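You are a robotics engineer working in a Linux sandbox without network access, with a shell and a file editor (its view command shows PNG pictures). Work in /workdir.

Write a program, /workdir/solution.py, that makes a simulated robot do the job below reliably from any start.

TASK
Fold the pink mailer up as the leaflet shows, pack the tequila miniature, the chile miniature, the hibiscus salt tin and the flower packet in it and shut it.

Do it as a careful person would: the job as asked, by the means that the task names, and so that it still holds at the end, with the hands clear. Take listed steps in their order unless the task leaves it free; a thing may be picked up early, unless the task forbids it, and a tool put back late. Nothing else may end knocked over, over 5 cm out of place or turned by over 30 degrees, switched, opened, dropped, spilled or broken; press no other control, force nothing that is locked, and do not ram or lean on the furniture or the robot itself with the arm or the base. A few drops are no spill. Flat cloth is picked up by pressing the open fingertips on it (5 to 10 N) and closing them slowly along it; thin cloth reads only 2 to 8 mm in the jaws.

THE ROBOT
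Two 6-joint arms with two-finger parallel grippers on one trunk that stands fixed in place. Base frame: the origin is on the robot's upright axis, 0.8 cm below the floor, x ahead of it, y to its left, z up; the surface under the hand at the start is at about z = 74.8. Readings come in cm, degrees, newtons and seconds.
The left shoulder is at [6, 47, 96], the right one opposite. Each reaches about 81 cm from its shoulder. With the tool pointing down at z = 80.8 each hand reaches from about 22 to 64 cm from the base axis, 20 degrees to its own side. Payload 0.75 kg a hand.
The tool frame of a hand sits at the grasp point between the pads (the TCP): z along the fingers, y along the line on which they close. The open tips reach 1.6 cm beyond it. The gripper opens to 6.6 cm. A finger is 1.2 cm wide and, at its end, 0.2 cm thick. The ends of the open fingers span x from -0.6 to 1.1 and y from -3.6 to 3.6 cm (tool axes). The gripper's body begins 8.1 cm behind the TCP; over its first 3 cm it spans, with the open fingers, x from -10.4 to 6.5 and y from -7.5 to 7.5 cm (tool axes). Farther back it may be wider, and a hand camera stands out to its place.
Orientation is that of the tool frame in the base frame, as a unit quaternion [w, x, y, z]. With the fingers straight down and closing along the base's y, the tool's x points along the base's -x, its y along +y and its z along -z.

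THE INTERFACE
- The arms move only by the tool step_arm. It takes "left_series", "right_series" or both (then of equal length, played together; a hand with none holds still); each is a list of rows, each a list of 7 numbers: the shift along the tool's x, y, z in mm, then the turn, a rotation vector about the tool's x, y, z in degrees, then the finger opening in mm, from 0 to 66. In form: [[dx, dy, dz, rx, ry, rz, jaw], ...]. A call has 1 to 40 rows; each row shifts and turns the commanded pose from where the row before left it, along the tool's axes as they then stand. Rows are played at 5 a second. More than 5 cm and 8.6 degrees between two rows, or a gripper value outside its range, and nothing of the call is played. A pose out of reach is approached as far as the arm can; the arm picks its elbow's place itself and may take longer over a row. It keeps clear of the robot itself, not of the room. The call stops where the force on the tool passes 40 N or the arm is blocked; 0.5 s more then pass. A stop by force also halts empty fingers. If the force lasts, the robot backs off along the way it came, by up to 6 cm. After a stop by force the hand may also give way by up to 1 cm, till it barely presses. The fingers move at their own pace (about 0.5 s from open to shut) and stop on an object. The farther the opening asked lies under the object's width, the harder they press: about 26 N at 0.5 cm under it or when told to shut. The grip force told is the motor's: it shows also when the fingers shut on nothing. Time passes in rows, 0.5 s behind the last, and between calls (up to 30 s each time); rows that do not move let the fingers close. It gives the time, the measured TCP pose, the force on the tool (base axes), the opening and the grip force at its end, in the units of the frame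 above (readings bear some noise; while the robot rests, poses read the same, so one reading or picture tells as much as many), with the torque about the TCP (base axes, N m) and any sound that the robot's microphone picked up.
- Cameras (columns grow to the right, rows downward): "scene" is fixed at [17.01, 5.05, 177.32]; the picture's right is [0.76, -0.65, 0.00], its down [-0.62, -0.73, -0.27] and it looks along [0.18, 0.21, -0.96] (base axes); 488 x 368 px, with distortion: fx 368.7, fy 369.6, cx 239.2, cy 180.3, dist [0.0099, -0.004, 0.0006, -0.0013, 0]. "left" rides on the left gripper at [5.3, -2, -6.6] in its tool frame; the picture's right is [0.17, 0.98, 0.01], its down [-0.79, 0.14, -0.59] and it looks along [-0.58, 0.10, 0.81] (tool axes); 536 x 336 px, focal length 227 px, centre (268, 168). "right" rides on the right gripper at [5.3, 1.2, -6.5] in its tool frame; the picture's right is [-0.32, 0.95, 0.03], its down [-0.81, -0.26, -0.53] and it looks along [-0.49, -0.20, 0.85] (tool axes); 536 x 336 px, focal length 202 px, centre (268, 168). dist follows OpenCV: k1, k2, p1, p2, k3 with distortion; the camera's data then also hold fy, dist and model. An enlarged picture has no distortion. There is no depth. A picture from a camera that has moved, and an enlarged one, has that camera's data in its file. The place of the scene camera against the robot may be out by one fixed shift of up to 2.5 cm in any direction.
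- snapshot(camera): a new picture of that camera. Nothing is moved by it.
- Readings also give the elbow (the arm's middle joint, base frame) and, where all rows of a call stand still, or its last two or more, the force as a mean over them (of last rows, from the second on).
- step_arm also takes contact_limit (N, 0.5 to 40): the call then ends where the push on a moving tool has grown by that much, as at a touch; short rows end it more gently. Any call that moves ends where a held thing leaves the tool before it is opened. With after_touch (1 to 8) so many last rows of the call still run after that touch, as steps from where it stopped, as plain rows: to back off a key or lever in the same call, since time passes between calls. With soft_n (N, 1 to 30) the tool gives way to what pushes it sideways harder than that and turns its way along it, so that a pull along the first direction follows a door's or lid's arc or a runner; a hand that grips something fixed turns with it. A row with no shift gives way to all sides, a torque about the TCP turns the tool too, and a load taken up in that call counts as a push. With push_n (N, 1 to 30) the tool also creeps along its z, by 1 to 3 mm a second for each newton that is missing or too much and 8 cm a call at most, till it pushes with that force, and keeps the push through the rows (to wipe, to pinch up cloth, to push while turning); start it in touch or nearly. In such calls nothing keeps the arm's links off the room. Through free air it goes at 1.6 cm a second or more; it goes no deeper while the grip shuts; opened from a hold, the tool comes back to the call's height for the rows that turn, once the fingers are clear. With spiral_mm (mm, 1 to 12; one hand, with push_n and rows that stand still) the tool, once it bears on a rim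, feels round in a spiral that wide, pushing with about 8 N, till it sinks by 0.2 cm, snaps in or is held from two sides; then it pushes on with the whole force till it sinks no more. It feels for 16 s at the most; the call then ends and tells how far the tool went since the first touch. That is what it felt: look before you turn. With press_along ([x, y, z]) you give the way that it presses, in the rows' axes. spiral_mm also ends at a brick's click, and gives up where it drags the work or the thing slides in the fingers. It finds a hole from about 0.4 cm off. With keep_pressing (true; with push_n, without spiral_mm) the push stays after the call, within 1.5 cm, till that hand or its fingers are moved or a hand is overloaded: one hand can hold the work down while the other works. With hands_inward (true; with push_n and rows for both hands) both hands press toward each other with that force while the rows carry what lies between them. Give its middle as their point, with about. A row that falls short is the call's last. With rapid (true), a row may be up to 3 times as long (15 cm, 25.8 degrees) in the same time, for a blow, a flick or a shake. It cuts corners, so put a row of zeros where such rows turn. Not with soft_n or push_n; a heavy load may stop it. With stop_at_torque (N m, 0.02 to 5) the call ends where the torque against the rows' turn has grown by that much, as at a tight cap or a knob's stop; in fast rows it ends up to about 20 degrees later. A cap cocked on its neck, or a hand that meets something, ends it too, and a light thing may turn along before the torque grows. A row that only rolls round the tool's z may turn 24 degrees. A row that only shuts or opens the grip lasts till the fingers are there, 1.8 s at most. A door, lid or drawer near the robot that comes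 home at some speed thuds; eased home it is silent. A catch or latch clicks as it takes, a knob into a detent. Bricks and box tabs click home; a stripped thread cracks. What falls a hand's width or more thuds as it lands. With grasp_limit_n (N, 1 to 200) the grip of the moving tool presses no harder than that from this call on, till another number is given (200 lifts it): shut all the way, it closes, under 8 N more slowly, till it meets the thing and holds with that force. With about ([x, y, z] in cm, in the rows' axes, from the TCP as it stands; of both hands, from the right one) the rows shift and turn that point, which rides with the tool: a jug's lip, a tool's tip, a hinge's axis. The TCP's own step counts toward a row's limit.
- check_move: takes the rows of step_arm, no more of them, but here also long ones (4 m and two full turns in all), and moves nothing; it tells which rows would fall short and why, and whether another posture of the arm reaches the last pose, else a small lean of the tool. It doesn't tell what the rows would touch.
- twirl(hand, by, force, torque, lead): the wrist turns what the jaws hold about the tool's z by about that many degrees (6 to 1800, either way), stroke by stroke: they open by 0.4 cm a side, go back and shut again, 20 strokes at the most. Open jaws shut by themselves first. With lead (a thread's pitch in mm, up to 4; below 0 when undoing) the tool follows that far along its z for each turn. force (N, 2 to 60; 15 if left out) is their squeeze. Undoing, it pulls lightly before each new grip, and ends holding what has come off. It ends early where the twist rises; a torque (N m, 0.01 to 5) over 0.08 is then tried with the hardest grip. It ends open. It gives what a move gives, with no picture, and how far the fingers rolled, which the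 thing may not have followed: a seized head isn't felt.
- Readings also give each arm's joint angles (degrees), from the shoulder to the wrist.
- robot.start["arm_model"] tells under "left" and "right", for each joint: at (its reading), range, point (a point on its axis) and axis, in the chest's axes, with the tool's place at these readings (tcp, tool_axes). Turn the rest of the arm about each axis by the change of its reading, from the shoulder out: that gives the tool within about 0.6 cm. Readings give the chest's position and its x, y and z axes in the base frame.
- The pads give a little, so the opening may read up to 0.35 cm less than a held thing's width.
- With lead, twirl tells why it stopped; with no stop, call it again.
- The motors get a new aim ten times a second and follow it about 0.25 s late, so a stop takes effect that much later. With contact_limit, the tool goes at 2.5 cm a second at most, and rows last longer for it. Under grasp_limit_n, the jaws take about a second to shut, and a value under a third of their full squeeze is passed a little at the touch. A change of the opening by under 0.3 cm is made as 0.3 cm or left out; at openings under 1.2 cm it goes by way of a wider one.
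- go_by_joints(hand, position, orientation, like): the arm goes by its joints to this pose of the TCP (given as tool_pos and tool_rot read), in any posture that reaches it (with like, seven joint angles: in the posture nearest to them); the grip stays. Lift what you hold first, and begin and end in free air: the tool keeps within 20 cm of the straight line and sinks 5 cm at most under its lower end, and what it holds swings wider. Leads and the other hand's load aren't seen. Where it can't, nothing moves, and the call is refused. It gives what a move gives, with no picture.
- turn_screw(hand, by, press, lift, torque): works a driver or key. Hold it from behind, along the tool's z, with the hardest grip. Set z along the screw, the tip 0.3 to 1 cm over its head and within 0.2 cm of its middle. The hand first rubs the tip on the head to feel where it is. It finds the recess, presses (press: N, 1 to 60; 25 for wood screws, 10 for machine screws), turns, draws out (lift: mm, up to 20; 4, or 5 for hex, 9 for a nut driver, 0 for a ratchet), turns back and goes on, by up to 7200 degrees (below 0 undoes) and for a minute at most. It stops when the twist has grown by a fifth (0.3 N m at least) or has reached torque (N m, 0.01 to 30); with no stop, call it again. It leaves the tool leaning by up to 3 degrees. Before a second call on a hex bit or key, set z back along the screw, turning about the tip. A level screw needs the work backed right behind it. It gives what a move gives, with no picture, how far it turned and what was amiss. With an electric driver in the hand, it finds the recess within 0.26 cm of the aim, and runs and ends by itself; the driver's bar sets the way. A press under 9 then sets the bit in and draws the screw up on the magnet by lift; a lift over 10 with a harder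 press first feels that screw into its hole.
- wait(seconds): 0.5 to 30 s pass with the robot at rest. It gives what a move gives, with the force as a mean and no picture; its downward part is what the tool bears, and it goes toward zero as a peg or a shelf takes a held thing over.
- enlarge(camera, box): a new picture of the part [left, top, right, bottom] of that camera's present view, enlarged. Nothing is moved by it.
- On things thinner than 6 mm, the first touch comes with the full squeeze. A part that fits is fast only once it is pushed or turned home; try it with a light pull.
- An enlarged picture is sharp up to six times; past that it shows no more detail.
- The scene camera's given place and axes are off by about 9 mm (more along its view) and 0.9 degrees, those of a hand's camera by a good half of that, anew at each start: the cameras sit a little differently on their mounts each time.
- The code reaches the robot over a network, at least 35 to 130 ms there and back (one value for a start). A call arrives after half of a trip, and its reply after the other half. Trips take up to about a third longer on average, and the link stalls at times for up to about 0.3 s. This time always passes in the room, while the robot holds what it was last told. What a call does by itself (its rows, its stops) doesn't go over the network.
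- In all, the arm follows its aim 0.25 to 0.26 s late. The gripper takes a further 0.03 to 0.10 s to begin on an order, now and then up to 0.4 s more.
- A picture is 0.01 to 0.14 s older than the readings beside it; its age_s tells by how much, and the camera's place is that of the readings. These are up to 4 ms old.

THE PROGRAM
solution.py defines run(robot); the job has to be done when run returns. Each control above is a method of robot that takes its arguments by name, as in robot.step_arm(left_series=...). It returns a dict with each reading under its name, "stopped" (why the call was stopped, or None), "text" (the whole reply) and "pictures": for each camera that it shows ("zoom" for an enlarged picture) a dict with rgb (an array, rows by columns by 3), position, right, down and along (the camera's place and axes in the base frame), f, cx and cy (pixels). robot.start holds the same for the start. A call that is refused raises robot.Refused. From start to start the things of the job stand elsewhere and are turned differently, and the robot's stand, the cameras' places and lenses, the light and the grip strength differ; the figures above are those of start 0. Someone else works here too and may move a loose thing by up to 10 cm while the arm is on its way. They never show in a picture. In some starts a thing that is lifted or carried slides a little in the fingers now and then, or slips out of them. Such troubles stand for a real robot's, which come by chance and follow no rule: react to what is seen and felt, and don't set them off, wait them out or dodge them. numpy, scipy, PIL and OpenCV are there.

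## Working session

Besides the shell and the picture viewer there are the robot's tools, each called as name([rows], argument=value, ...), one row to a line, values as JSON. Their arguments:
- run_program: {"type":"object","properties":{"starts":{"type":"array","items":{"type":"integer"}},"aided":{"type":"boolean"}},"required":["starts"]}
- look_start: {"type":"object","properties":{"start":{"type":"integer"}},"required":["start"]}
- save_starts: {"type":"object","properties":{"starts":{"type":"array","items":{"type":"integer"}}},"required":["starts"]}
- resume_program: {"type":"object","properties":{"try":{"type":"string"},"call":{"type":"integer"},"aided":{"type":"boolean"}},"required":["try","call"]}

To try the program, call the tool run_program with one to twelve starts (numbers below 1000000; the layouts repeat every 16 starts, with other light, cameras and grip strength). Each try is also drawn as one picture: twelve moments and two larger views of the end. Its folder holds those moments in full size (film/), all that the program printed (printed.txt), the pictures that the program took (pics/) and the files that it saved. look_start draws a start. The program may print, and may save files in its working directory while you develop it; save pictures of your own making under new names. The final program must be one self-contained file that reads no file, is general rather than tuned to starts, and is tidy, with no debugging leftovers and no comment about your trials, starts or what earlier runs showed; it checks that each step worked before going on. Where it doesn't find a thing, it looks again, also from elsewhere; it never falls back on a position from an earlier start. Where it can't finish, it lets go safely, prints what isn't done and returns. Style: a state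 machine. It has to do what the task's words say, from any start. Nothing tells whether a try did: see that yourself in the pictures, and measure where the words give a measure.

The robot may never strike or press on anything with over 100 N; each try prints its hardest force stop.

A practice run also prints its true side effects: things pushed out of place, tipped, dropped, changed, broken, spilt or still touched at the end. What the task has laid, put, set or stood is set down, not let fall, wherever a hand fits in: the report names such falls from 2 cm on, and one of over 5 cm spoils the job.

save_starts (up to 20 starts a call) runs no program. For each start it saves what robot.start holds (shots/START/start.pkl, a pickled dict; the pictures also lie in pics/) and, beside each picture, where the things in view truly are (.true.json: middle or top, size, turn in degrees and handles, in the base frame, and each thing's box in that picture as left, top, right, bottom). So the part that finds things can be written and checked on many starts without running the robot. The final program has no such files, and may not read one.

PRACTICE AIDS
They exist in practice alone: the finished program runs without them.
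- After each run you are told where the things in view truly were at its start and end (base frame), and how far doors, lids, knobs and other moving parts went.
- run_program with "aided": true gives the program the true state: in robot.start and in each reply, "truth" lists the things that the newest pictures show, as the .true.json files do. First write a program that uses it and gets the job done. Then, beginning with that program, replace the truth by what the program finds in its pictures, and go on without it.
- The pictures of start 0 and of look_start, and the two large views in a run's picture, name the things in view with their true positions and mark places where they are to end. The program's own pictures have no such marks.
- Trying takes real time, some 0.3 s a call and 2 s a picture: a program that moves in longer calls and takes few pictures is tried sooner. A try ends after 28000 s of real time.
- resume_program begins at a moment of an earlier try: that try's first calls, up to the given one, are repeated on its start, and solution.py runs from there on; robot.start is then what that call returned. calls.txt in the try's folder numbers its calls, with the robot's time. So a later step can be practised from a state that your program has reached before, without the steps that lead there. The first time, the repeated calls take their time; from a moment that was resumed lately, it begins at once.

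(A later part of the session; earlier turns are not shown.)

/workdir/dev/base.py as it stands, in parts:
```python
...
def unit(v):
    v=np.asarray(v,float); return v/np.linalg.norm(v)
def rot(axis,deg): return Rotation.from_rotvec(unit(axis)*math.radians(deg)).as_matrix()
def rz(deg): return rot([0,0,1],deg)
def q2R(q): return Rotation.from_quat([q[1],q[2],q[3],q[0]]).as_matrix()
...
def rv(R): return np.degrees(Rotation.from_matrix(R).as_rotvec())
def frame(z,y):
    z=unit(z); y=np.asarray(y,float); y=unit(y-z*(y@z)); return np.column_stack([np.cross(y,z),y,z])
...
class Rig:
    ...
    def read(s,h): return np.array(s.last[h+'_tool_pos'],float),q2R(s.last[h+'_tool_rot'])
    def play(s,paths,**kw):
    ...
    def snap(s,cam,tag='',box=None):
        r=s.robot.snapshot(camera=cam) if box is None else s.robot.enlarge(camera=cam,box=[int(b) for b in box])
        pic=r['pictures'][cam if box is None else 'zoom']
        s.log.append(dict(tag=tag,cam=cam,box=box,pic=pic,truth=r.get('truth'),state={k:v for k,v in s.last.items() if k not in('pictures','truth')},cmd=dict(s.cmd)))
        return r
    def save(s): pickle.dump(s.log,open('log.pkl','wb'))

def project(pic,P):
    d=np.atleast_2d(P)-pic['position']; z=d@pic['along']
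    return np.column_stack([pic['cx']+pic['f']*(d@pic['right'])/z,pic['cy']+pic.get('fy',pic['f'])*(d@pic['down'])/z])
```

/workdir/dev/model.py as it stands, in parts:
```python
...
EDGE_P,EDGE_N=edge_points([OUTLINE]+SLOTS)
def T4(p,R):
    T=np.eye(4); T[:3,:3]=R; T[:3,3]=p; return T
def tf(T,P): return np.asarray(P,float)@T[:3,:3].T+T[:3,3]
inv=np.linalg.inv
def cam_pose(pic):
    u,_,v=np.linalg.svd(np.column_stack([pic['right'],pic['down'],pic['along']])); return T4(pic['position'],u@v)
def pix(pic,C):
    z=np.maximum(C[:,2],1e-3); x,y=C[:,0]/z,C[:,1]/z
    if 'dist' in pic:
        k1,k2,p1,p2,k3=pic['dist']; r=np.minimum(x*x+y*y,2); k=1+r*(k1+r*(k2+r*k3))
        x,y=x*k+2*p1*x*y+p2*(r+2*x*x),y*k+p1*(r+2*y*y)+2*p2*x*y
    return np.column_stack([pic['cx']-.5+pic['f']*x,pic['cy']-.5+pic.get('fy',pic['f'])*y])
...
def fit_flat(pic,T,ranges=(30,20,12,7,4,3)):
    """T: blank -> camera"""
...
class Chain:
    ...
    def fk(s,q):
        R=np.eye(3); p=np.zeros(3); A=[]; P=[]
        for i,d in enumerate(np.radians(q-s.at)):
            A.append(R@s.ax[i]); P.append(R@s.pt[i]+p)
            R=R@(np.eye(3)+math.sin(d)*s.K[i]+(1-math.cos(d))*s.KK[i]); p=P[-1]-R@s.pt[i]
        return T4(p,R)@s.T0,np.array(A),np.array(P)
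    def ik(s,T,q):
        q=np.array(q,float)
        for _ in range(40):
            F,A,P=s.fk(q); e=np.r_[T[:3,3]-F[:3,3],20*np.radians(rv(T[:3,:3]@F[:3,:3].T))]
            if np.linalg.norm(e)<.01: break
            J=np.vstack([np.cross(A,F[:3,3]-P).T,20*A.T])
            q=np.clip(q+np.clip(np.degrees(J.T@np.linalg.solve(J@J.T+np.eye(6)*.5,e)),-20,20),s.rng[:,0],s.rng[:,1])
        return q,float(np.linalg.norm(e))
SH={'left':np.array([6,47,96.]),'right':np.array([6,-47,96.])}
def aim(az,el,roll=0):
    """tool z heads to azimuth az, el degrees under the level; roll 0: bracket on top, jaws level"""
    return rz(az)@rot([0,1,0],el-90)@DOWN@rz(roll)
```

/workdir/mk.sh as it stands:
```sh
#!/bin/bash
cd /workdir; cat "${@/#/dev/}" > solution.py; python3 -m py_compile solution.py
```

```bash
cd /workdir; cat > dev/an2.py <<'EOF'
import sys
exec(open('dev/base.py').read()+open('dev/model.py').read())
np.set_printoptions(precision=2,suppress=True,linewidth=200)
L=pickle.load(open(sys.argv[1]+'/log.pkl','rb'))
ims=[]
for e in L[1:]:
    h=e['cam']; st=e['state']
    B=[t for t in e['truth'] if t['name']=='pink mailer']
    Tt=T4(st[h+'_tool_pos'],q2R(st[h+'_tool_rot']))
    if not B: continue
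    B=B[0]; TB=T4(np.array(B['centre'])+[0,0,.15],rz(B['yaw'])); C=cam_pose(e['pic'])
    T,n,res=fit_flat(e['pic'],inv(C)@TB)
    true=TB@inv(T)@inv(C)@Tt
    print(h[0],e['tag'],n,round(res,2),Tt[:3,3],'dp',true[:3,3]-Tt[:3,3],'dr',rv(true[:3,:3]@Tt[:3,:3].T),'tool',rv(Tt[:3,:3].T@true[:3,:3]),np.array(st[h+'_joint angles'])[Chain.J].astype(int), 'cmd',np.round(np.linalg.norm(e['cmd'][h][0]-Tt[:3,3]),1))
    im=e['pic']['rgb'][...,::-1].copy()
    for p in pix(e['pic'],tf(T,EDGE_P)): cv2.circle(im,tuple(np.clip(p,-99,999).round().astype(int)),1,(255,255,0),-1)
    ims.append(cv2.resize(im,None,fx=.6,fy=.6,interpolation=cv2.INTER_AREA))
cv2.imwrite('v/a.png',np.vstack([np.hstack(ims[r:r+4]) for r in range(0,12,4)]))
EOF
python3 dev/an2.py runs/004_start6
```

```text
l 0 84 0.05 [40.47  6.49 82.01] dp [-0.23 -1.29  0.49] dr [ 2.27 -2.98 -5.62] tool [-0.61 -2.1   6.39] [ 57  31 107 -85  20  48] cmd 1.0
l 1 155 0.13 [39.2  14.26 86.65] dp [0.45 0.3  0.02] dr [ 3.28 -2.13 -4.67] tool [-0.59 -3.74  4.78] [45 27 88 -1 62 92] cmd 1.1
l 2 67 0.05 [43.76  1.74 90.11] dp [ 0.09 -0.81  0.63] dr [ 2.9  -3.2  -4.32] tool [-0.15 -1.71  5.86] [ 57  30  86 -44  32  58] cmd 0.6
l 3 107 0.04 [34.7   8.82 81.34] dp [-0.11 -1.02  0.33] dr [ 1.66 -3.17 -6.04] tool [ 0.64 -1.68  6.79] [ 57  24 119 -96  10  88] cmd 0.8
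l 4 109 0.05 [34.41  9.19 81.25] dp [-0.11 -0.88  0.23] dr [ 1.87 -3.04 -5.98] tool [ 0.39 -1.38  6.81] [ 57  23 119 -80  10  72] cmd 12.6
l 5 73 0.08 [39.3   5.39 76.68] dp [-0.57 -1.66  0.41] dr [ 0.95 -3.38 -6.06] tool [ 2.83 -1.23  6.29] [  54   38  110 -154   18  174] cmd 7.1
l 6 40 0.29 [39.19  6.07 76.68] dp [ 5.87 -0.54 -0.62] dr [ -4.23  -5.66 -38.52] tool [29.58 -1.   25.66] [  54   38  112 -153   21  175] cmd 18.8
l 7 74 0.11 [42.01 -5.31 78.11] dp [-0.5  -0.96  0.05] dr [ 3.22 -2.68 -4.65] tool [-0.57  0.95  6.16] [ 58  51  67 -17  30 -23] cmd 14.9
l 8 105 0.59 [37.92  0.66 76.9 ] dp [-16.82  45.76  -0.04] dr [-3.47 -6.73  2.89] tool [-1.39 -7.99  0.04] [  59   41  104 -147   18  174] cmd 21.5
l 9 77 0.11 [37.6  -9.65 77.59] dp [-0.16 -0.89  0.58] dr [ 3.06 -3.1  -3.51] tool [-1.82 -0.4   5.27] [ 67  57  58 -35  40  29] cmd 16.3
l 10 66 0.13 [ 38.26 -13.08  78.25] dp [-0.91 -1.02  0.02] dr [ 3.32 -3.2  -4.63] tool [0.4  0.4  6.51] [ 65  58  57 -25  26 -63] cmd 18.2
l 11 83 0.07 [42.36 -6.12 78.56] dp [-0.91 -1.24 -0.11] dr [ 3.09 -3.27 -4.04] tool [ 0.37 -0.17  6.03] [ 56  49  81 -80   4 -16] cmd 26.8
l 12 84 0.09 [42.37 -6.07 78.53] dp [-0.87 -1.24 -0.1 ] dr [ 3.05 -3.28 -4.05] tool [ 0.32 -0.18  6.03] [ 56  49  81 -79   4 -16] cmd 26.3
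l 13 0 9 [ 41.58 -16.29  82.43] dp [ 5.05 -9.6  -4.48] dr [-41.29  -1.81 -23.03] tool [-25.51 -39.84  -0.23] [ 63  66  34 -14  37 -57] cmd 26.8
l 14 81 0.12 [39.59 -7.1  77.81] dp [-0.26 -0.79  0.14] dr [ 3.19 -2.48 -3.56] tool [0.26 2.06 4.97] [ 63  57  54 -22  47 -72] cmd 24.5
l 15 69 0.13 [45.57 -9.47 78.6 ] dp [-0.37 -0.81  0.2 ] dr [ 3.76 -2.67 -2.63] tool [-0.27  2.54  4.66] [ 59  69  30 -20  53 -57] cmd 28.0
l 16 95 0.1 [36.15  2.77 81.11] dp [-0.06 -0.8   0.21] dr [ 2.85 -2.58 -5.25] tool [-1.02  0.18  6.42] [ 59  33  95 -24  27   8] cmd 19.2
l 17 81 0.1 [42.76 -7.35 79.15] dp [-0.86 -0.83 -0.39] dr [ 3.4  -2.38 -4.93] tool [ 1.48 -0.26  6.26] [  55   52   65    0   26 -109] cmd 25.5
l 18 58 0.73 [33.87  0.8  77.94] dp [ 6.46  8.81 -1.56] dr [ -8.09  -4.49 -38.91] tool [30.88 10.4  23.2 ] [  52   39  111  144   30 -125] cmd 17.3
l 19 29 0.43 [33.94 -7.81 82.64] dp [-2.12 -5.29 -2.43] dr [ -1.21 -16.92  15.81] tool [-12.69 -18.93   4.29] [  62   40   96  175   15 -142] cmd 21.6
l 20 91 0.14 [29.84 -3.01 79.08] dp [-0.52 -0.79 -0.11] dr [ 2.4  -2.54 -4.71] tool [-0.19  1.48  5.67] [ 64  38  90   2  25 -34] cmd 18.4
l 21 131 0.16 [ 34.78 -15.9   78.43] dp [-1.42 -4.06 -1.53] dr [  5.57 -13.64 159.78] tool [-103.67   94.13  -78.35] [  61   57   67   88   12 -138] cmd 23.2
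r 0 92 0.08 [42.08  1.18 85.09] dp [0.33 0.63 0.1 ] dr [ 0.26 -0.36  1.42] tool [-0.76 -0.12 -1.28] [ 47  37  83  38  28 -39] cmd 0.6
r 1 102 0.11 [44.33 -1.95 86.34] dp [-0.29  0.44 -0.33] dr [ 0.35 -0.55  1.17] tool [ 0.13 -0.58 -1.2 ] [  43   35   82   32   33 -102] cmd 1.6
r 2 110 0.11 [42.51  1.11 86.09] dp [ 0.06  0.63 -0.12] dr [-0.13 -0.49  1.03] tool [-0.23 -0.15 -1.12] [ 49  35  84  24  23 -49] cmd 9.7
r 3 93 0.04 [46.17 -8.74 87.61] dp [ 0.28  0.53 -0.33] dr [-0.61 -0.17  0.98] tool [-0.2   0.09 -1.15] [ 46  27  95 -16  24 -25] cmd 18.3
r 4 39 0.05 [ 49.43   1.14 102.3 ] dp [-0.84  0.11 -0.38] dr [ 0.95 -1.44  0.43] tool [ 1.31 -0.61 -1.04] [  41   30   67   35   37 -101] cmd 14.4
r 5 88 0.05 [37.96  2.32 92.14] dp [0.24 0.55 0.21] dr [-0.12 -0.23  1.37] tool [-0.83 -0.03 -1.12] [ 53  25  94  37  17 -49] cmd 6.5
r 6 93 0.13 [48.02  4.71 95.37] dp [-0.32  0.16 -0.42] dr [-0.1  -0.83  0.83] tool [ 0.39  0.01 -1.11] [  49   38   64    8   31 -113] cmd 11.7
r 7 89 0.15 [42.65  6.52 95.46] dp [-0.55  0.43 -0.22] dr [-0.17 -0.7   0.95] tool [ 0.26  0.17 -1.16] [ 53  53  26   5  77 -66] cmd 6.6
r 8 146 0.07 [53.04  2.34 95.74] dp [-0.39 -0.19 -0.34] dr [ 0.07 -0.73  1.09] tool [ 0.31  0.04 -1.28] [  41   56   25   17   68 -145] cmd 17.3
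r 9 60 0.05 [39.74  0.63 90.27] dp [-0.07  0.52  0.02] dr [-0.55 -0.23  1.21] tool [-0.66 -0.21 -1.16] [ 52  26  96  34  12 -91] cmd 8.0
r 10 0 9 [ 47.67  -4.58 102.15] dp [0. 0. 0.] dr [0. 0. 0.] tool [-0. -0. -0.] [ 49  20  80 -19  35  11] cmd 14.0
r 11 104 0.09 [48.26  6.24 94.98] dp [-0.59 -0.15 -0.13] dr [ 0.09 -1.25  0.98] tool [ 0.23  0.41 -1.52] [  45   52   34   23   61 -141] cmd 11.3
r 12 41 0.05 [41.88  0.31 97.22] dp [-0.33  0.01 -0.73] dr [ 1.8  -0.71  1.01] tool [ 0.29 -1.93 -0.98] [ 45  26  79  33  42 -72] cmd 6.0
r 13 116 0.07 [48.67 -6.21 90.53] dp [ 0.16  0.18 -0.56] dr [-0.41 -0.26  0.86] tool [ 0.03 -0.2  -0.96] [ 48  29  87 -30  27 -42] cmd 18.6
r 14 123 0.13 [ 45.36   3.32 100.69] dp [-0.26 -0.48 -0.52] dr [ 0.26 -0.18  1.37] tool [ 0.55 -0.19 -1.28] [  48   53   18   10   85 -153] cmd 9.9
r 15 152 0.08 [ 46.32 -10.84  98.65] dp [-0.04 -0.22 -0.68] dr [-0.33  0.02  1.1 ] tool [ 0.15 -0.42 -1.06] [  43   16   88   -5   42 -127] cmd 17.5
r 16 21 0.08 [47.53 -0.78 98.93] dp [-0.02 -0.42 -0.76] dr [ 2.29 -0.83  1.49] tool [-0.18 -2.63 -1.11] [ 42  30  68  25  45 -58] cmd 12.1
r 17 74 0.03 [44.47 -5.66 89.92] dp [ 0.49  0.48 -0.18] dr [-0.84  0.1   0.6 ] tool [-0.04  0.49 -0.91] [ 53  28  87 -29  36  12] cmd 16.3
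r 18 98 0.08 [36.34 -2.5  91.64] dp [-0.49  0.04 -0.3 ] dr [ 0.13 -0.26  1.17] tool [ 0.01 -0.28 -1.17] [ 51  26  82  15  51 -98] cmd 11.4
r 19 89 0.1 [44.44  4.34 88.52] dp [-0.42  0.15 -0.31] dr [-0.03 -0.9   0.72] tool [ 0.4   0.1  -1.08] [  50   39   74   16   26 -109] cmd 8.1
r 20 114 0.1 [44.47  7.82 93.93] dp [-0.6  -0.46 -0.21] dr [ 0.3  -1.33  1.03] tool [ 0.07  0.78 -1.52] [  50   61   15   15   77 -153] cmd 7.5
r 21 84 0.07 [40.61  3.77 93.86] dp [-0.63 -0.16 -0.47] dr [ 0.32 -0.66  0.95] tool [ 0.37  0.13 -1.14] [  50   38   60   19   56 -139] cmd 3.6
```

View /workdir/v/a.png

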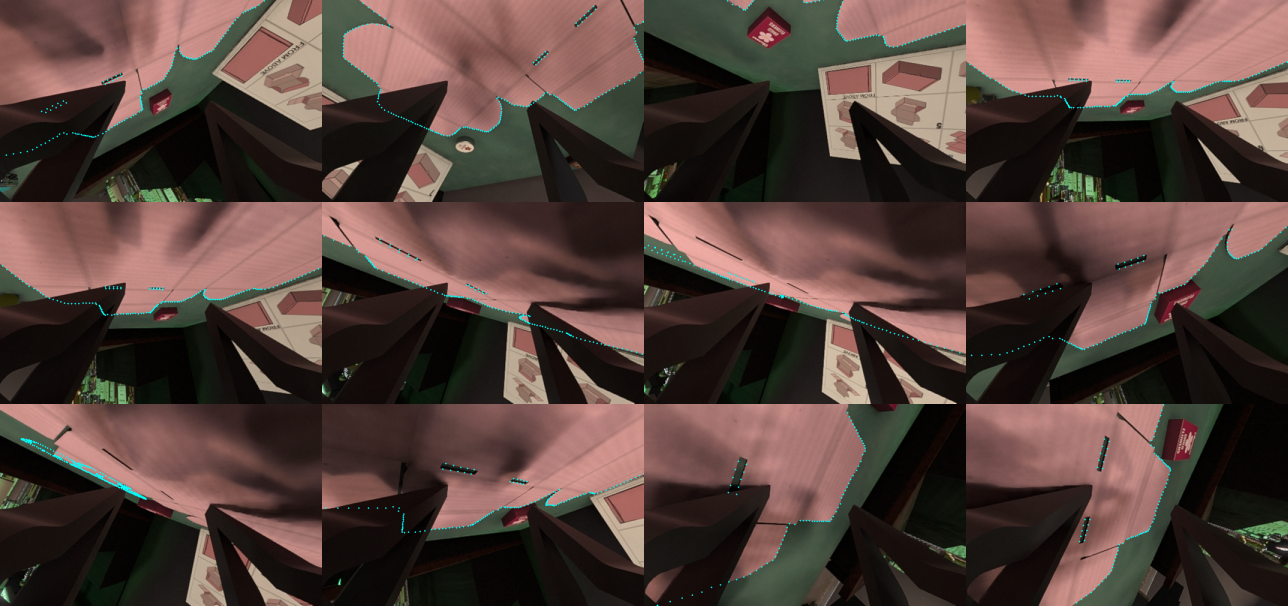

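```bash
cd /workdir; cat > dev/an3.py <<'EOF'
import sys,json
exec(open('dev/base.py').read()+open('dev/model.py').read())
np.set_printoptions(precision=2,suppress=True,linewidth=200)
S=4
xs=np.arange(90,0,-1/S); ys=np.arange(75,-40,-1/S); Y,X=np.meshgrid(ys,xs)
ims=[]
for i in range(16):
    s=pickle.load(open(f'shots/{i}/start.pkl','rb')); pic=s['pictures']['scene']
    B=[t for t in json.load(open(f'shots/{i}/pics/000_scene.true.json'))['things'] if t['name']=='pink mailer'][0]
    TB=T4(np.array(B['centre'])+[0,0,.15],rz(B['yaw'])); C=cam_pose(pic)
    T,n,res=fit_flat(pic,inv(C)@TB,(20,14,10,7,4,3))
    est=C@T
    print(i,n,round(res,2),est[:3,3]-TB[:3,3],rv(est[:3,:3]@TB[:3,:3].T))
    P=np.stack([X,Y,0*X+B['foot_top_z'][0]],-1).reshape(-1,3)
    uv=pix(pic,tf(T@inv(TB),P)).reshape(*X.shape,2).astype(np.float32)
    im=cv2.remap(pic['rgb'][...,::-1],uv[...,0],uv[...,1],cv2.INTER_LINEAR); im=(255*(im/255.)**.7).astype(np.uint8)
    for x in range(10,90,10):
        for y in range(-30,75,10): cv2.circle(im,((75-y)*S,(90-x)*S),2 if y==0 or x==40 else 1,(0,255,255),-1)
    ims.append(im)
cv2.imwrite('v/a.png',np.vstack([np.hstack(ims[r:r+4]) for r in range(0,16,4)]))
EOF
python3 dev/an3.py
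```

```text
0 220 0.06 [-0.14 -1.94 -0.04] [-0.08 -0.9   0.04]
1 266 0.07 [3.84 1.47 0.3 ] [ 0.98 -0.72 -0.87]
2 260 0.07 [ 1.71 -0.26  0.76] [ 0.48 -0.42 -0.08]
3 211 0.08 [-1.3   0.2   0.82] [0.14 0.13 0.17]
4 250 0.08 [-0.75  2.6   0.09] [ 0.05 -0.44  0.68]
5 213 0.06 [-0.41 -1.7   0.57] [ 0.68 -0.49  0.02]
6 287 0.06 [ 0.17 -0.59 -0.15] [-0.05 -0.46 -0.92]
7 191 0.06 [-2.03  2.15 -1.51] [-0.05 -0.11  1.45]
8 209 0.08 [ 0.42  0.62 -0.18] [-0.   -0.12 -1.02]
9 185 0.05 [ 2.37 -0.35 -1.16] [ 0.08 -1.53 -0.71]
10 255 0.06 [-2.01  3.26 -1.02] [ 0.58  0.3  -0.63]
11 272 0.05 [-1.14 -1.15  0.69] [-0.59  0.03  0.07]
12 218 0.06 [-1.86  2.06 -1.6 ] [0.23 0.59 0.35]
13 265 0.07 [ 1.62 -3.66 -0.44] [-0.26 -0.05 -1.11]
14 288 0.05 [-1.89  3.81 -0.04] [0.32 0.82 0.01]
15 242 0.09 [ 3.43  3.05 -0.66] [ 0.84 -1.37  0.33]
```

View /workdir/v/a.png

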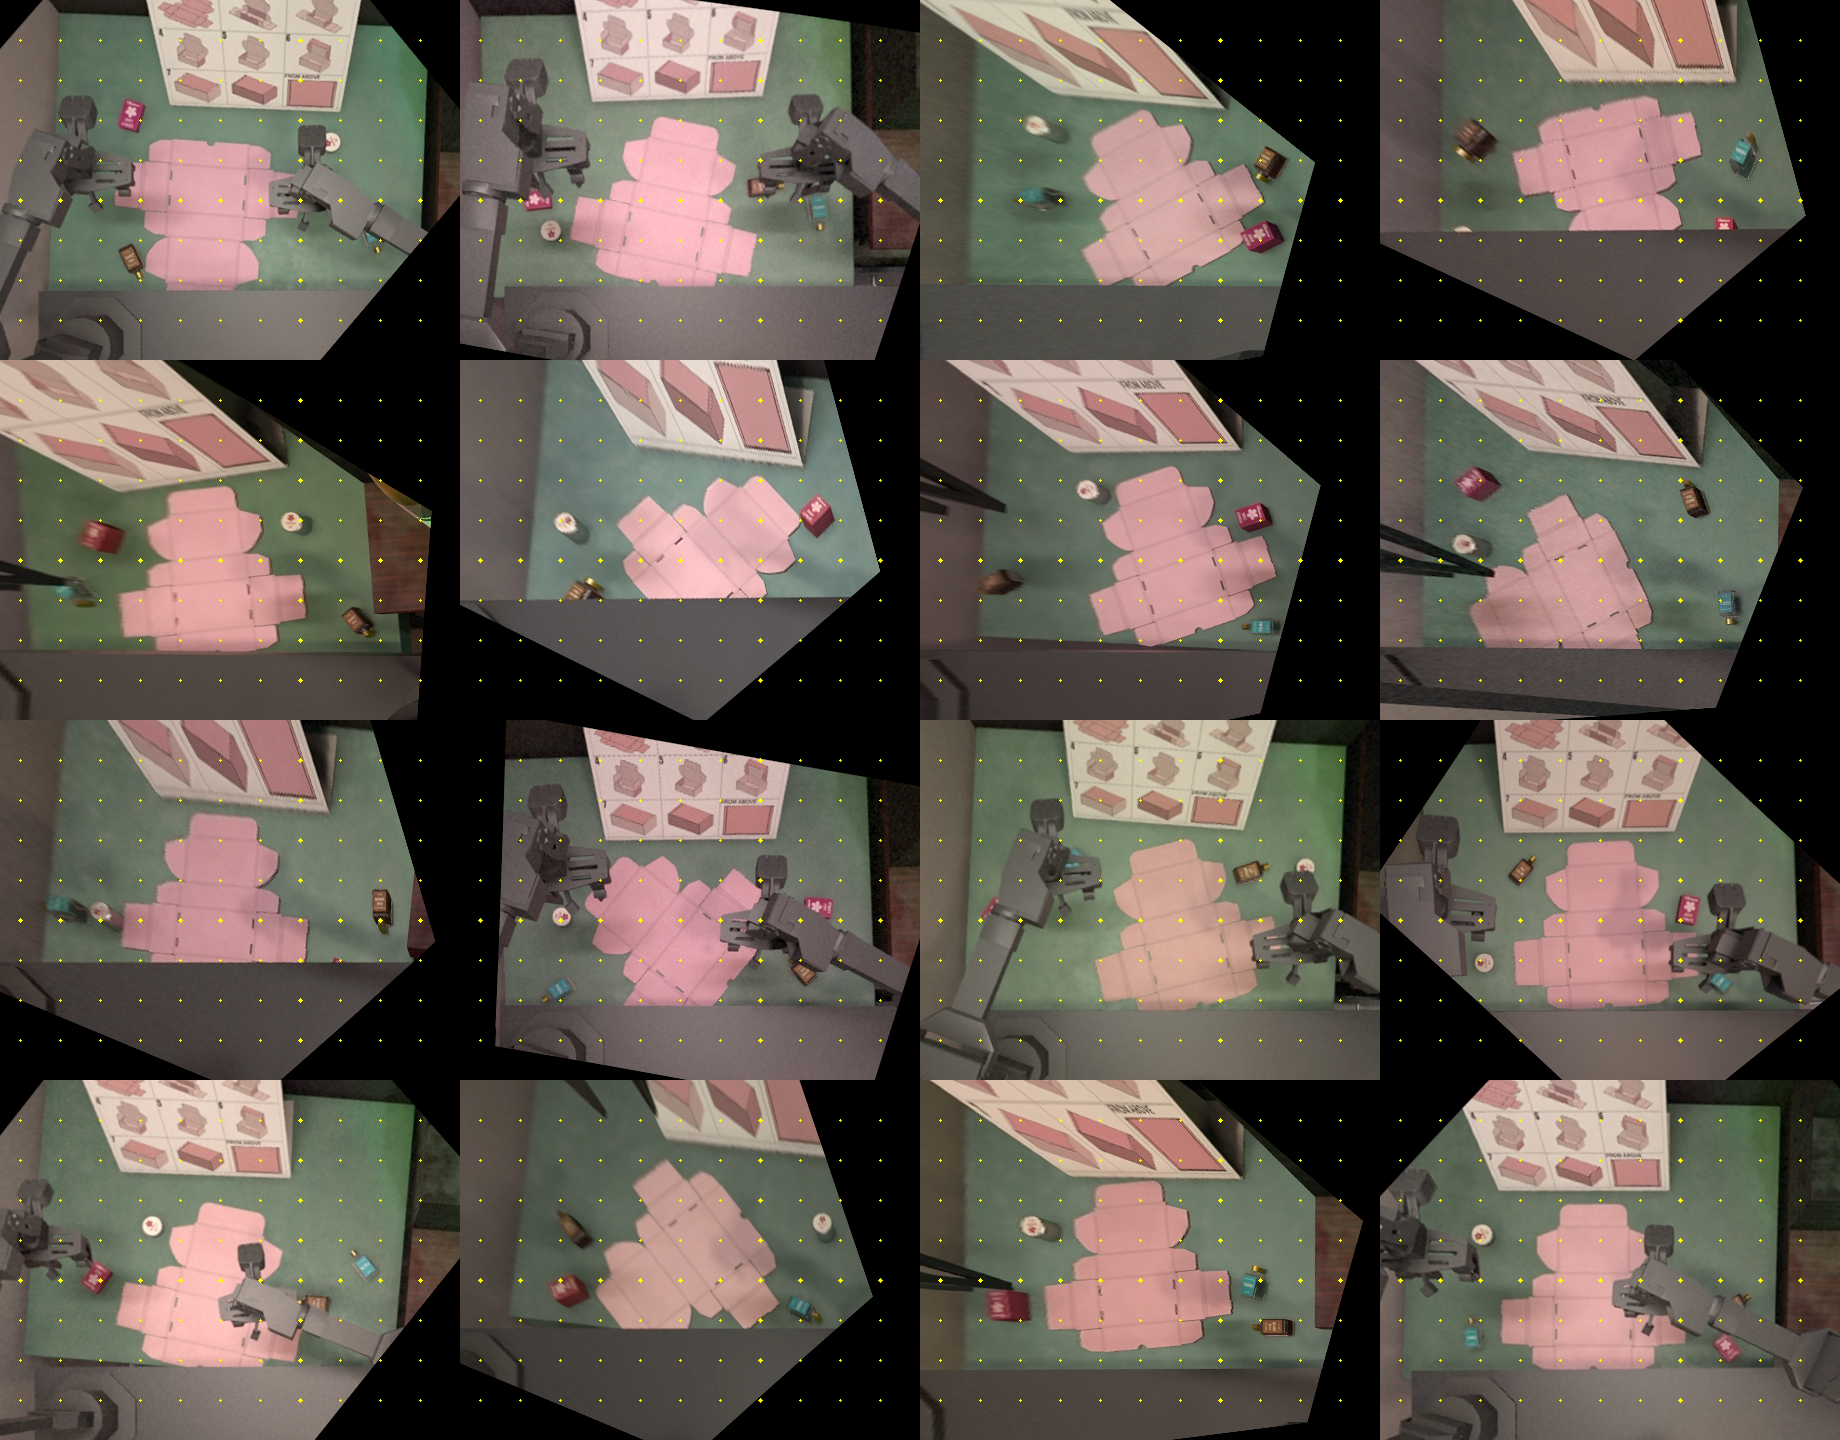

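```bash
cd /workdir; cat > dev/rig2.py <<'EOF'

LOG=open('out.txt','w')
def say(*a): print(*a,file=LOG,flush=True)
np.set_printoptions(precision=2,suppress=True,linewidth=200)
HANDS=('left','right')
class Rig2(Rig):
    def __init__(s,robot,start=None):
        Rig.__init__(s,robot); st=start or robot.start
        s.chain={h:Chain(st['arm_model'][h],np.array([0,0,96.]),np.eye(3)) for h in HANDS}
        s.qc={h:s.q(h) for h in HANDS}; s.moves=[]
        s.mount={h:inv(T4(st[h+'_tool_pos'],q2R(st[h+'_tool_rot'])))@cam_pose(st['pictures'][h]) for h in HANDS}
        s.log.append(dict(tag='start',cam='scene',pic=st['pictures']['scene'],start=st,moves=s.moves,truth=st.get('truth')))
    def q(s,h):
        return s.chain[h].ik(T4(*s.read(h)),np.array(s.last[h+'_joint angles'])[Chain.J])[0]
    def playq(s,paths,**kw):
        P={}
        for h,path in paths.items():
            P[h]=[(lambda T:(T[:3,3],T[:3,:3],j))(s.chain[h].fk(q)[0]) for q,j in path]; s.qc[h]=path[-1][0]
        r=s.play(P,**kw)
        if r['stopped']:
            for h in paths: s.cmd[h]=s.read(h); s.qc[h]=s.q(h)
        s.moves.append({h:(s.qc[h],s.q(h),r['clock'],r[h+'_contact_force'],np.array(r[h+'_joint angles'])[Chain.J]) for h in paths})
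        return r
    def jline(s,h,q,jaw=None,step=3,ang=7):
        q0=s.qc[h]; jaw=s.jaw[h] if jaw is None else jaw
        F=[s.chain[h].fk(q0+(q-q0)*t)[0] for t in np.linspace(0,1,9)]
        n=max(1,math.ceil(8*max(max(np.linalg.norm(a[:3,3]-b[:3,3])/step,np.linalg.norm(rv(a[:3,:3].T@b[:3,:3]))/ang) for a,b in zip(F,F[1:]))))
        return [(q0+(q-q0)*t,jaw) for t in np.arange(1,n+1)/n]
EOF
cat > dev/e3.py <<'EOF'
def run(robot):
    g=Rig2(robot); rng=np.random.default_rng(0)
    B=[t for t in robot.start['truth'] if t['name']=='pink mailer'][0]; c=np.array(B['centre']); TB=T4(c,rz(B['yaw']))
    park={'left':np.array([5,-25,110,0,90,0.]),'right':np.array([45,-25,100,0,90,0.])}
    g.playq({h:g.jline(h,park[h]) for h in HANDS}); g.snap('scene')
    for h in HANDS:
        i=0; pic=robot.start['pictures'][h]
        while i<26:
            p=np.array([rng.uniform(30,45),rng.uniform(0,35) if h=='left' else rng.uniform(-15,15),c[2]+rng.uniform(7,22)])
            d=p-SH[h]; az=math.degrees(math.atan2(d[1],d[0]))
            R=rz(az)@rot([1,0,0],rng.uniform(-35,35))@aim(0,rng.uniform(50,105),rng.uniform(-160,160))
            q,e=g.chain[h].ik(T4(p,R),[45,20,90,0,60,0])
            if e>.05 or q[4]<20 or q[2]<25 or abs(q[3])>70 or abs(q[5])>165: continue
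            uv=pix(pic,tf(inv(T4(p,R)@g.mount[h])@TB,EDGE_P))
            if ((uv>[0,0])&(uv<[536,170])).all(1).sum()<90: continue
            g.playq({h:g.jline(h,q)}); g.playq({h:g.jline(h,q)}); g.snap(h,str(i)); i+=1
        g.playq({h:g.jline(h,park[h])})
    sc=robot.start['pictures']['scene']
    if sc['position'][2]>150:
        h='left'; p=np.array([40,22,118.]); ray=unit(p-sc['position']); z=unit(np.cross(ray,[-.8,-.9,0])); z*=np.sign(z[0])
        for nm,R in (('yflat',frame(z,np.cross(z,ray))),('xflat',frame(z,ray))):
            q,e=g.chain[h].ik(T4(p+z*4,R),[40,-10,120,0,-20,0]); say(q,e)
            for jaw in (66,0):
                g.playq({h:g.jline(h,q,jaw)}); g.playq({h:g.jline(h,q,jaw)})
                c=project(sc,p)[0]; g.snap('scene',nm,[c[0]-110,c[1]-83,c[0]+110,c[1]+83])
    g.save()
EOF
./mk.sh base.py model.py rig2.py e3.py
```

```text
(no output)
```

run_program(starts=[10,6,14], aided=true)

```text
start 10: the program ran to its end; ended at 279 s after 172 calls; force stops 0; side effects: none; picture: runs/005_start10/film.png
truly, at the start (base frame, cm): pink mailer middle [30.3, 8.0, 74.7], turned -76.0 degrees; tequila miniature middle [53.4, 36.9, 75.3], turned 51.0 degrees; pink mailer inside top [30.7, 8.1, 74.8], turned -76.0 degrees; chile miniature middle [51.8, -7.4, 75.3], turned -161.0 degrees; hibiscus salt tin middle [52.5, -20.4, 75.4], turned 7.0 degrees; flower packet middle [41.9, 55.5, 75.4], turned -126.0 degrees; pink mailer right front ear middle [24.7, -5.9, 74.7], turned to -0.0 degrees (shut 90.0, open 0.0); pink mailer right outer wall middle [33.4, -4.5, 74.7], turned to -0.0 degrees (shut 90.0, open 0.0); pink mailer right wall top middle [34.2, -7.8, 74.7], turned to 0.0 degrees (shut 90.0, open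 0.0); pink mailer right inner wall middle [35.0, -11.0, 74.7], turned to 0.0 degrees (shut 90.0, open 0.0); pink mailer front wall middle [21.6, 5.9, 74.7], turned to 0.0 degrees (shut 90.0, open 0.0); pink mailer right back ear middle [41.8, -1.6, 74.7], turned to 0.0 degrees (shut 90.0, open 0.0); pink mailer left back ear middle [35.9, 21.9, 74.7], turned to 0.0 degrees (shut 90.0, open 0.0); pink mailer left lid wing middle [45.0, 22.9, 74.7], turned to 0.0 degrees (shut 90.0, open 0.0); pink mailer left inner wall middle [25.6, 27.1, 74.7], turned to 0.0 degrees (shut 90.0, open 0.0); pink mailer left wall top middle [26.4, 23.8, 74.7], turned to 0.0 degrees (shut 90.0, open 0.0)
truly, at the end (base frame, cm): pink mailer middle [30.3, 8.0, 74.7], turned -76.0 degrees; tequila miniature middle [53.4, 36.9, 75.3], turned 51.0 degrees; pink mailer inside top [30.7, 8.1, 74.8], turned -76.0 degrees; chile miniature middle [51.8, -7.4, 75.3], turned -161.0 degrees; hibiscus salt tin middle [52.5, -20.4, 75.4], turned 7.0 degrees; flower packet middle [41.9, 55.5, 75.4], turned -126.0 degrees; vodka bottle middle [37.6, -50.7, 92.3], turned -128.0 degrees; pink mailer left lid wing middle [45.0, 22.9, 74.7], turned to 0.0 degrees (shut 90.0, open 0.0); pink mailer right inner wall middle [35.0, -11.0, 74.7], turned to 0.0 degrees (shut 90.0, open 0.0); pink mailer left back ear middle [35.9, 21.9, 74.7], turned to 0.0 degrees (shut 90.0, open 0.0); pink mailer lid middle [47.5, 12.3, 74.7], turned to -0.0 degrees (shut 90.0, open 0.0)
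truly, parts that move: pink mailer right front ear turns from 90 (shut) to 0 (open) degrees: -0 at the start, -0 to -0 on the way, -0 at the end; pink mailer right outer wall turns from 90 (shut) to 0 (open) degrees: -0 at the start, -0 to -0 on the way, -0 at the end; pink mailer right wall top turns from 90 (shut) to 0 (open) degrees: 0 at the start, 0 to 0 on the way, 0 at the end; pink mailer right inner wall turns from 90 (shut) to 0 (open) degrees: 0 at the start, 0 to 0 on the way, 0 at the end; pink mailer front wall turns from 90 (shut) to 0 (open) degrees: 0 at the start, 0 to 0 on the way, 0 at the end; pink mailer right back ear turns from 90 (shut) to 0 (open) degrees: 0 at the start, 0 to 0 on the way, 0 at the end; pink mailer left back ear turns from 90 (shut) to 0 (open) degrees: 0 at the start, 0 to 0 on the way, 0 at the end; pink mailer left lid wing turns from 90 (shut) to 0 (open) degrees: 0 at the start, 0 to 0 on the way, 0 at the end

start 6: the program ran to its end; ended at 280 s after 161 calls; force stops 0; side effects: none; picture: runs/005_start6/film.png
truly, at the start (base frame, cm): pink mailer middle [33.6, 8.9, 74.7], turned -71.0 degrees; tequila miniature middle [23.4, -11.4, 75.5], turned 0.0 degrees; pink mailer inside top [34.0, 9.0, 74.9], turned -71.0 degrees; chile miniature middle [33.5, 52.6, 75.5], turned 29.0 degrees; hibiscus salt tin middle [56.0, 29.7, 75.4], turned 24.0 degrees; flower packet middle [50.0, -9.4, 75.5], turned -162.0 degrees; pink mailer right outer wall middle [37.9, -3.3, 74.7], turned to -0.0 degrees (shut 90.0, open 0.0); pink mailer right wall top middle [39.0, -6.5, 74.7], turned to 0.0 degrees (shut 90.0, open 0.0); pink mailer right front ear middle [29.3, -5.5, 74.7], turned to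 -0.0 degrees (shut 90.0, open 0.0); pink mailer right inner wall middle [40.1, -9.7, 74.7], turned to 0.0 degrees (shut 90.0, open 0.0); pink mailer right back ear middle [45.9, 0.3, 74.7], turned to 0.0 degrees (shut 90.0, open 0.0); pink mailer front wall middle [25.2, 5.9, 74.7], turned to 0.0 degrees (shut 90.0, open 0.0); pink mailer back wall middle [42.1, 11.8, 74.7], turned to -0.0 degrees (shut 90.0, open 0.0); pink mailer right lid wing middle [54.1, 4.4, 74.7], turned to 0.0 degrees (shut 90.0, open 0.0); pink mailer left inner wall middle [27.1, 27.4, 74.7], turned to 0.0 degrees (shut 90.0, open 0.0); pink mailer left back ear middle [37.9, 23.2, 74.7], turned to 0.0 degrees (shut 90.0, open 0.0)
truly, at the end (base frame, cm): pink mailer middle [33.6, 8.9, 74.7], turned -71.0 degrees; tequila miniature middle [23.4, -11.4, 75.5], turned 0.0 degrees; pink mailer inside top [34.0, 9.0, 74.9], turned -71.0 degrees; chile miniature middle [33.5, 52.6, 75.5], turned 29.0 degrees; hibiscus salt tin middle [56.0, 29.7, 75.4], turned 24.0 degrees; flower packet middle [50.0, -9.4, 75.5], turned -162.0 degrees; pink mailer left inner wall middle [27.1, 27.4, 74.7], turned to 0.0 degrees (shut 90.0, open 0.0); pink mailer left wall top middle [28.2, 24.2, 74.7], turned to 0.0 degrees (shut 90.0, open 0.0); pink mailer left back ear middle [37.9, 23.2, 74.7], turned to 0.0 degrees (shut 90.0, open 0.0); pink mailer left outer wall middle [29.3, 21.0, 74.7], turned to -0.0 degrees (shut 90.0, open 0.0); pink mailer left lid wing middle [46.8, 25.1, 74.7], turned to 0.0 degrees (shut 90.0, open 0.0); pink mailer left front ear middle [21.3, 17.4, 74.7], turned to -0.0 degrees (shut 90.0, open 0.0)
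truly, parts that move: pink mailer right outer wall turns from 90 (shut) to 0 (open) degrees: -0 at the start, -0 to -0 on the way, -0 at the end; pink mailer right wall top turns from 90 (shut) to 0 (open) degrees: 0 at the start, 0 to 0 on the way, 0 at the end; pink mailer right front ear turns from 90 (shut) to 0 (open) degrees: -0 at the start, -0 to -0 on the way, -0 at the end; pink mailer right inner wall turns from 90 (shut) to 0 (open) degrees: 0 at the start, 0 to 0 on the way, 0 at the end; pink mailer right back ear turns from 90 (shut) to 0 (open) degrees: 0 at the start, 0 to 0 on the way, 0 at the end; pink mailer front wall turns from 90 (shut) to 0 (open) degrees: 0 at the start, 0 to 0 on the way, 0 at the end; pink mailer back wall turns from 90 (shut) to 0 (open) degrees: -0 at the start, -0 to -0 on the way, -0 at the end; pink mailer right lid wing turns from 90 (shut) to 0 (open) degrees: 0 at the start, 0 to 0 on the way, 0 at the end

start 14: the program ran to its end; ended at 268 s after 160 calls; force stops 0; side effects: none; picture: runs/005_start14/film.png
truly, at the start (base frame, cm): pink mailer middle [34.9, 19.8, 74.2], turned -85.0 degrees; tequila miniature middle [38.5, -9.8, 74.9], turned -103.0 degrees; pink mailer inside top [35.3, 19.8, 74.3], turned -85.0 degrees; chile miniature middle [27.8, -14.3, 74.9], turned 0.0 degrees; hibiscus salt tin middle [51.9, 41.4, 75.0], turned 97.0 degrees; flower packet middle [33.3, 49.5, 75.0], turned 95.0 degrees; pink mailer right front ear middle [27.1, 7.0, 74.2], turned to -0.0 degrees (shut 90.0, open 0.0); pink mailer right inner wall middle [36.5, 0.3, 74.2], turned to 0.0 degrees (shut 90.0, open 0.0); pink mailer right wall top middle [36.2, 3.6, 74.2], turned to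 0.0 degrees (shut 90.0, open 0.0); pink mailer right outer wall middle [36.0, 7.0, 74.2], turned to -0.0 degrees (shut 90.0, open 0.0); pink mailer right back ear middle [44.7, 8.5, 74.2], turned to 0.0 degrees (shut 90.0, open 0.0); pink mailer front wall middle [26.0, 19.1, 74.2], turned to 0.0 degrees (shut 90.0, open 0.0); pink mailer left inner wall middle [33.3, 39.4, 74.2], turned to 0.0 degrees (shut 90.0, open 0.0); pink mailer left wall top middle [33.6, 36.0, 74.2], turned to 0.0 degrees (shut 90.0, open 0.0); pink mailer left outer wall middle [33.9, 32.7, 74.2], turned to -0.0 degrees (shut 90.0, open 0.0); pink mailer left back ear middle [42.7, 32.6, 74.2], turned to 0.0 degrees (shut 90.0, open 0.0)
truly, at the end (base frame, cm): pink mailer middle [34.9, 19.8, 74.2], turned -85.0 degrees; tequila miniature middle [38.5, -9.8, 74.9], turned -103.0 degrees; pink mailer inside top [35.3, 19.8, 74.3], turned -85.0 degrees; chile miniature middle [27.8, -14.3, 74.9], turned 0.0 degrees; hibiscus salt tin middle [51.9, 41.4, 75.0], turned 97.0 degrees; flower packet middle [33.3, 49.5, 75.0], turned 95.0 degrees; pink mailer left inner wall middle [33.3, 39.4, 74.2], turned to 0.0 degrees (shut 90.0, open 0.0); pink mailer left wall top middle [33.6, 36.0, 74.2], turned to 0.0 degrees (shut 90.0, open 0.0); pink mailer left outer wall middle [33.9, 32.7, 74.2], turned to -0.0 degrees (shut 90.0, open 0.0); pink mailer left front ear middle [25.1, 31.2, 74.2], turned to -0.0 degrees (shut 90.0, open 0.0); pink mailer left back ear middle [42.7, 32.6, 74.2], turned to 0.0 degrees (shut 90.0, open 0.0); pink mailer left lid wing middle [51.8, 32.2, 74.2], turned to 0.0 degrees (shut 90.0, open 0.0); vodka bottle middle [48.6, -53.7, 93.6], turned -95.0 degrees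; pink mailer front wall middle [26.0, 19.1, 74.2], turned to 0.0 degrees (shut 90.0, open 0.0); pink mailer back wall middle [43.8, 20.5, 74.2], turned to -0.0 degrees (shut 90.0, open 0.0)
truly, parts that move: pink mailer right front ear turns from 90 (shut) to 0 (open) degrees: -0 at the start, -0 to -0 on the way, -0 at the end; pink mailer right inner wall turns from 90 (shut) to 0 (open) degrees: 0 at the start, 0 to 0 on the way, 0 at the end; pink mailer right wall top turns from 90 (shut) to 0 (open) degrees: 0 at the start, 0 to 0 on the way, 0 at the end; pink mailer right outer wall turns from 90 (shut) to 0 (open) degrees: -0 at the start, -0 to -0 on the way, -0 at the end; pink mailer right back ear turns from 90 (shut) to 0 (open) degrees: 0 at the start, 0 to 0 on the way, 0 at the end; pink mailer front wall turns from 90 (shut) to 0 (open) degrees: 0 at the start, 0 to 0 on the way, 0 at the end; pink mailer left inner wall turns from 90 (shut) to 0 (open) degrees: 0 at the start, 0 to 0 on the way, 0 at the end; pink mailer left wall top turns from 90 (shut) to 0 (open) degrees: 0 at the start, 0 to 0 on the way, 0 at the end
```

```bash
cd /workdir; cat > dev/an4.py <<'EOF'
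import sys,glob
exec(open('dev/base.py').read()+open('dev/model.py').read())
np.set_printoptions(precision=2,suppress=True,linewidth=200)
D={}
for d in sorted(glob.glob('runs/005_*')):
    L=pickle.load(open(d+'/log.pkl','rb')); st=L[0]['start']
    B=[t for t in st['truth'] if t['name']=='pink mailer'][0]; TB=T4(np.array(B['centre'])+[0,0,.15],rz(B['yaw']))
    for h in ('left','right'):
        M=[m[h] for m in L[0]['moves'] if h in m][1:53]
        qc=np.array([m[0] for m in M]); q=np.array([m[1] for m in M]); qr=np.array([m[4] for m in M])
        e=(qc-q); sg=np.sign(np.diff(qc[::2],axis=0)); big=abs(np.diff(qc[::2],axis=0))>2
        print(d,h,'q-read',(q-qr).mean(0),(q-qr).std(0))
        for k in (0,1):
            E=e[k::2][1:]; out=[]
            for j in range(6):
                A=np.column_stack([np.ones(25),sg[:,j]])[big[:,j]]; c=np.linalg.lstsq(A,E[big[:,j],j],rcond=None)[0]; out.append([*c,(A@c-E[big[:,j],j]).std()])
            out=np.array(out); print('   bias',out[:,0],'dead',out[:,1],'sd',out[:,2])
        ch=Chain(st['arm_model'][h],np.array([0,0,96.]),np.eye(3)); obs=[]
        for e in L[1:]:
            if e['cam']!=h: continue
            s=e['state']; Tt=T4(s[h+'_tool_pos'],q2R(s[h+'_tool_rot'])); C=cam_pose(e['pic'])
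            T,n,res=fit_flat(e['pic'],inv(C)@TB)
            if n>70 and res<.2: obs.append((ch.ik(Tt,np.array(s[h+'_joint angles'])[Chain.J])[0],Tt,C,T,n))
        D[d,h]=(st['arm_model'][h],TB,obs,{k:v for k,v in st['pictures'][h].items() if k!='rgb'}); print(len(obs))
pickle.dump(D,open('v/cal.pkl','wb'))
EOF
python3 dev/an4.py; cp -r runs/005_start10/log.pkl /tmp/l.pkl; python3 - <<'EOF'
import pickle,cv2,numpy as np
L=pickle.load(open('/tmp/l.pkl','rb'))
ims=[cv2.resize((255*(e['pic']['rgb'][...,::-1]/255.)**.6).astype(np.uint8),None,fx=1.6,fy=1.6,interpolation=cv2.INTER_CUBIC) for e in L[-4:]]
for e in L[-4:]:
    p=e['pic']; print(1.6*p['f']/((np.array(e['state']['left_tool_pos'])-p['position'])@p['along']))
cv2.imwrite('/workdir/v/a.png',np.vstack([np.hstack(ims[:2]),np.hstack(ims[2:])]))
EOF
```

```text
runs/005_start10 left q-read [-0.01 -0.    0.02 -0.01 -0.02  0.01] [0.04 0.05 0.06 0.08 0.07 0.11]
   bias [-0.01 -0.38  0.11  0.15  0.03  0.03] dead [0.2  0.59 0.42 0.13 0.12 0.43] sd [0.13 0.24 0.28 0.32 0.29 0.27]
   bias [-0.02 -0.4   0.16  0.2  -0.01  0.01] dead [0.19 0.55 0.35 0.02 0.07 0.29] sd [0.13 0.24 0.29 0.36 0.27 0.35]
26
runs/005_start10 right q-read [-0.    0.   -0.02 -0.    0.   -0.01] [0.04 0.05 0.08 0.11 0.08 0.13]
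   bias [-0.02 -0.23 -0.05 -0.03 -0.16 -0.02] dead [0.3  0.63 0.5  0.24 0.14 0.56] sd [0.1  0.19 0.29 0.34 0.28 0.3 ]
   bias [-0.02 -0.25  0.01 -0.04 -0.18 -0.01] dead [0.29 0.58 0.39 0.19 0.04 0.49] sd [0.12 0.18 0.23 0.39 0.22 0.37]
26
runs/005_start14 left q-read [-0.01  0.   -0.01 -0.   -0.   -0.01] [0.04 0.04 0.05 0.07 0.06 0.09]
   bias [ 0.14 -0.42  0.02  0.54 -0.17 -0.18] dead [0.31 0.49 0.53 0.38 0.17 0.55] sd [0.17 0.24 0.16 0.27 0.19 0.3 ]
   bias [ 0.15 -0.4   0.01  0.53 -0.16 -0.16] dead [0.3  0.44 0.44 0.27 0.09 0.45] sd [0.17 0.25 0.17 0.26 0.2  0.32]
26
runs/005_start14 right q-read [ 0.    0.   -0.   -0.02 -0.    0.01] [0.03 0.05 0.08 0.09 0.08 0.11]
   bias [-0.03 -0.21 -0.1   0.02 -0.08 -0.03] dead [0.22 0.67 0.38 0.29 0.12 0.42] sd [0.15 0.21 0.35 0.44 0.31 0.41]
   bias [-0.03 -0.24 -0.04 -0.   -0.16 -0.01] dead [0.2  0.62 0.29 0.11 0.09 0.23] sd [0.13 0.24 0.42 0.37 0.33 0.33]
26
runs/005_start6 left q-read [ 0.01  0.02 -0.02  0.    0.01 -0.  ] [0.04 0.05 0.08 0.06 0.08 0.08]
   bias [-0.05 -0.34 -0.13  0.35  0.11 -0.1 ] dead [0.3  0.61 0.44 0.23 0.12 0.58] sd [0.17 0.36 0.32 0.37 0.27 0.33]
   bias [-0.03 -0.35 -0.11  0.31  0.08 -0.08] dead [0.29 0.56 0.36 0.15 0.03 0.41] sd [0.17 0.36 0.29 0.31 0.29 0.28]
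26
runs/005_start6 right q-read [-0.01  0.02 -0.04  0.    0.02 -0.01] [0.04 0.05 0.1  0.09 0.08 0.09]
   bias [-0.05 -0.31  0.2   0.14 -0.18 -0.12] dead [0.25 0.59 0.26 0.27 0.04 0.34] sd [0.16 0.34 0.44 0.32 0.3  0.28]
   bias [-0.05 -0.29  0.17  0.16 -0.13 -0.14] dead [ 0.25  0.54  0.17  0.16 -0.01  0.25] sd [0.15 0.31 0.4  0.3  0.28 0.29]
26
20.9210098616973
20.919271580600395
20.812723887539015
20.788663149076
```

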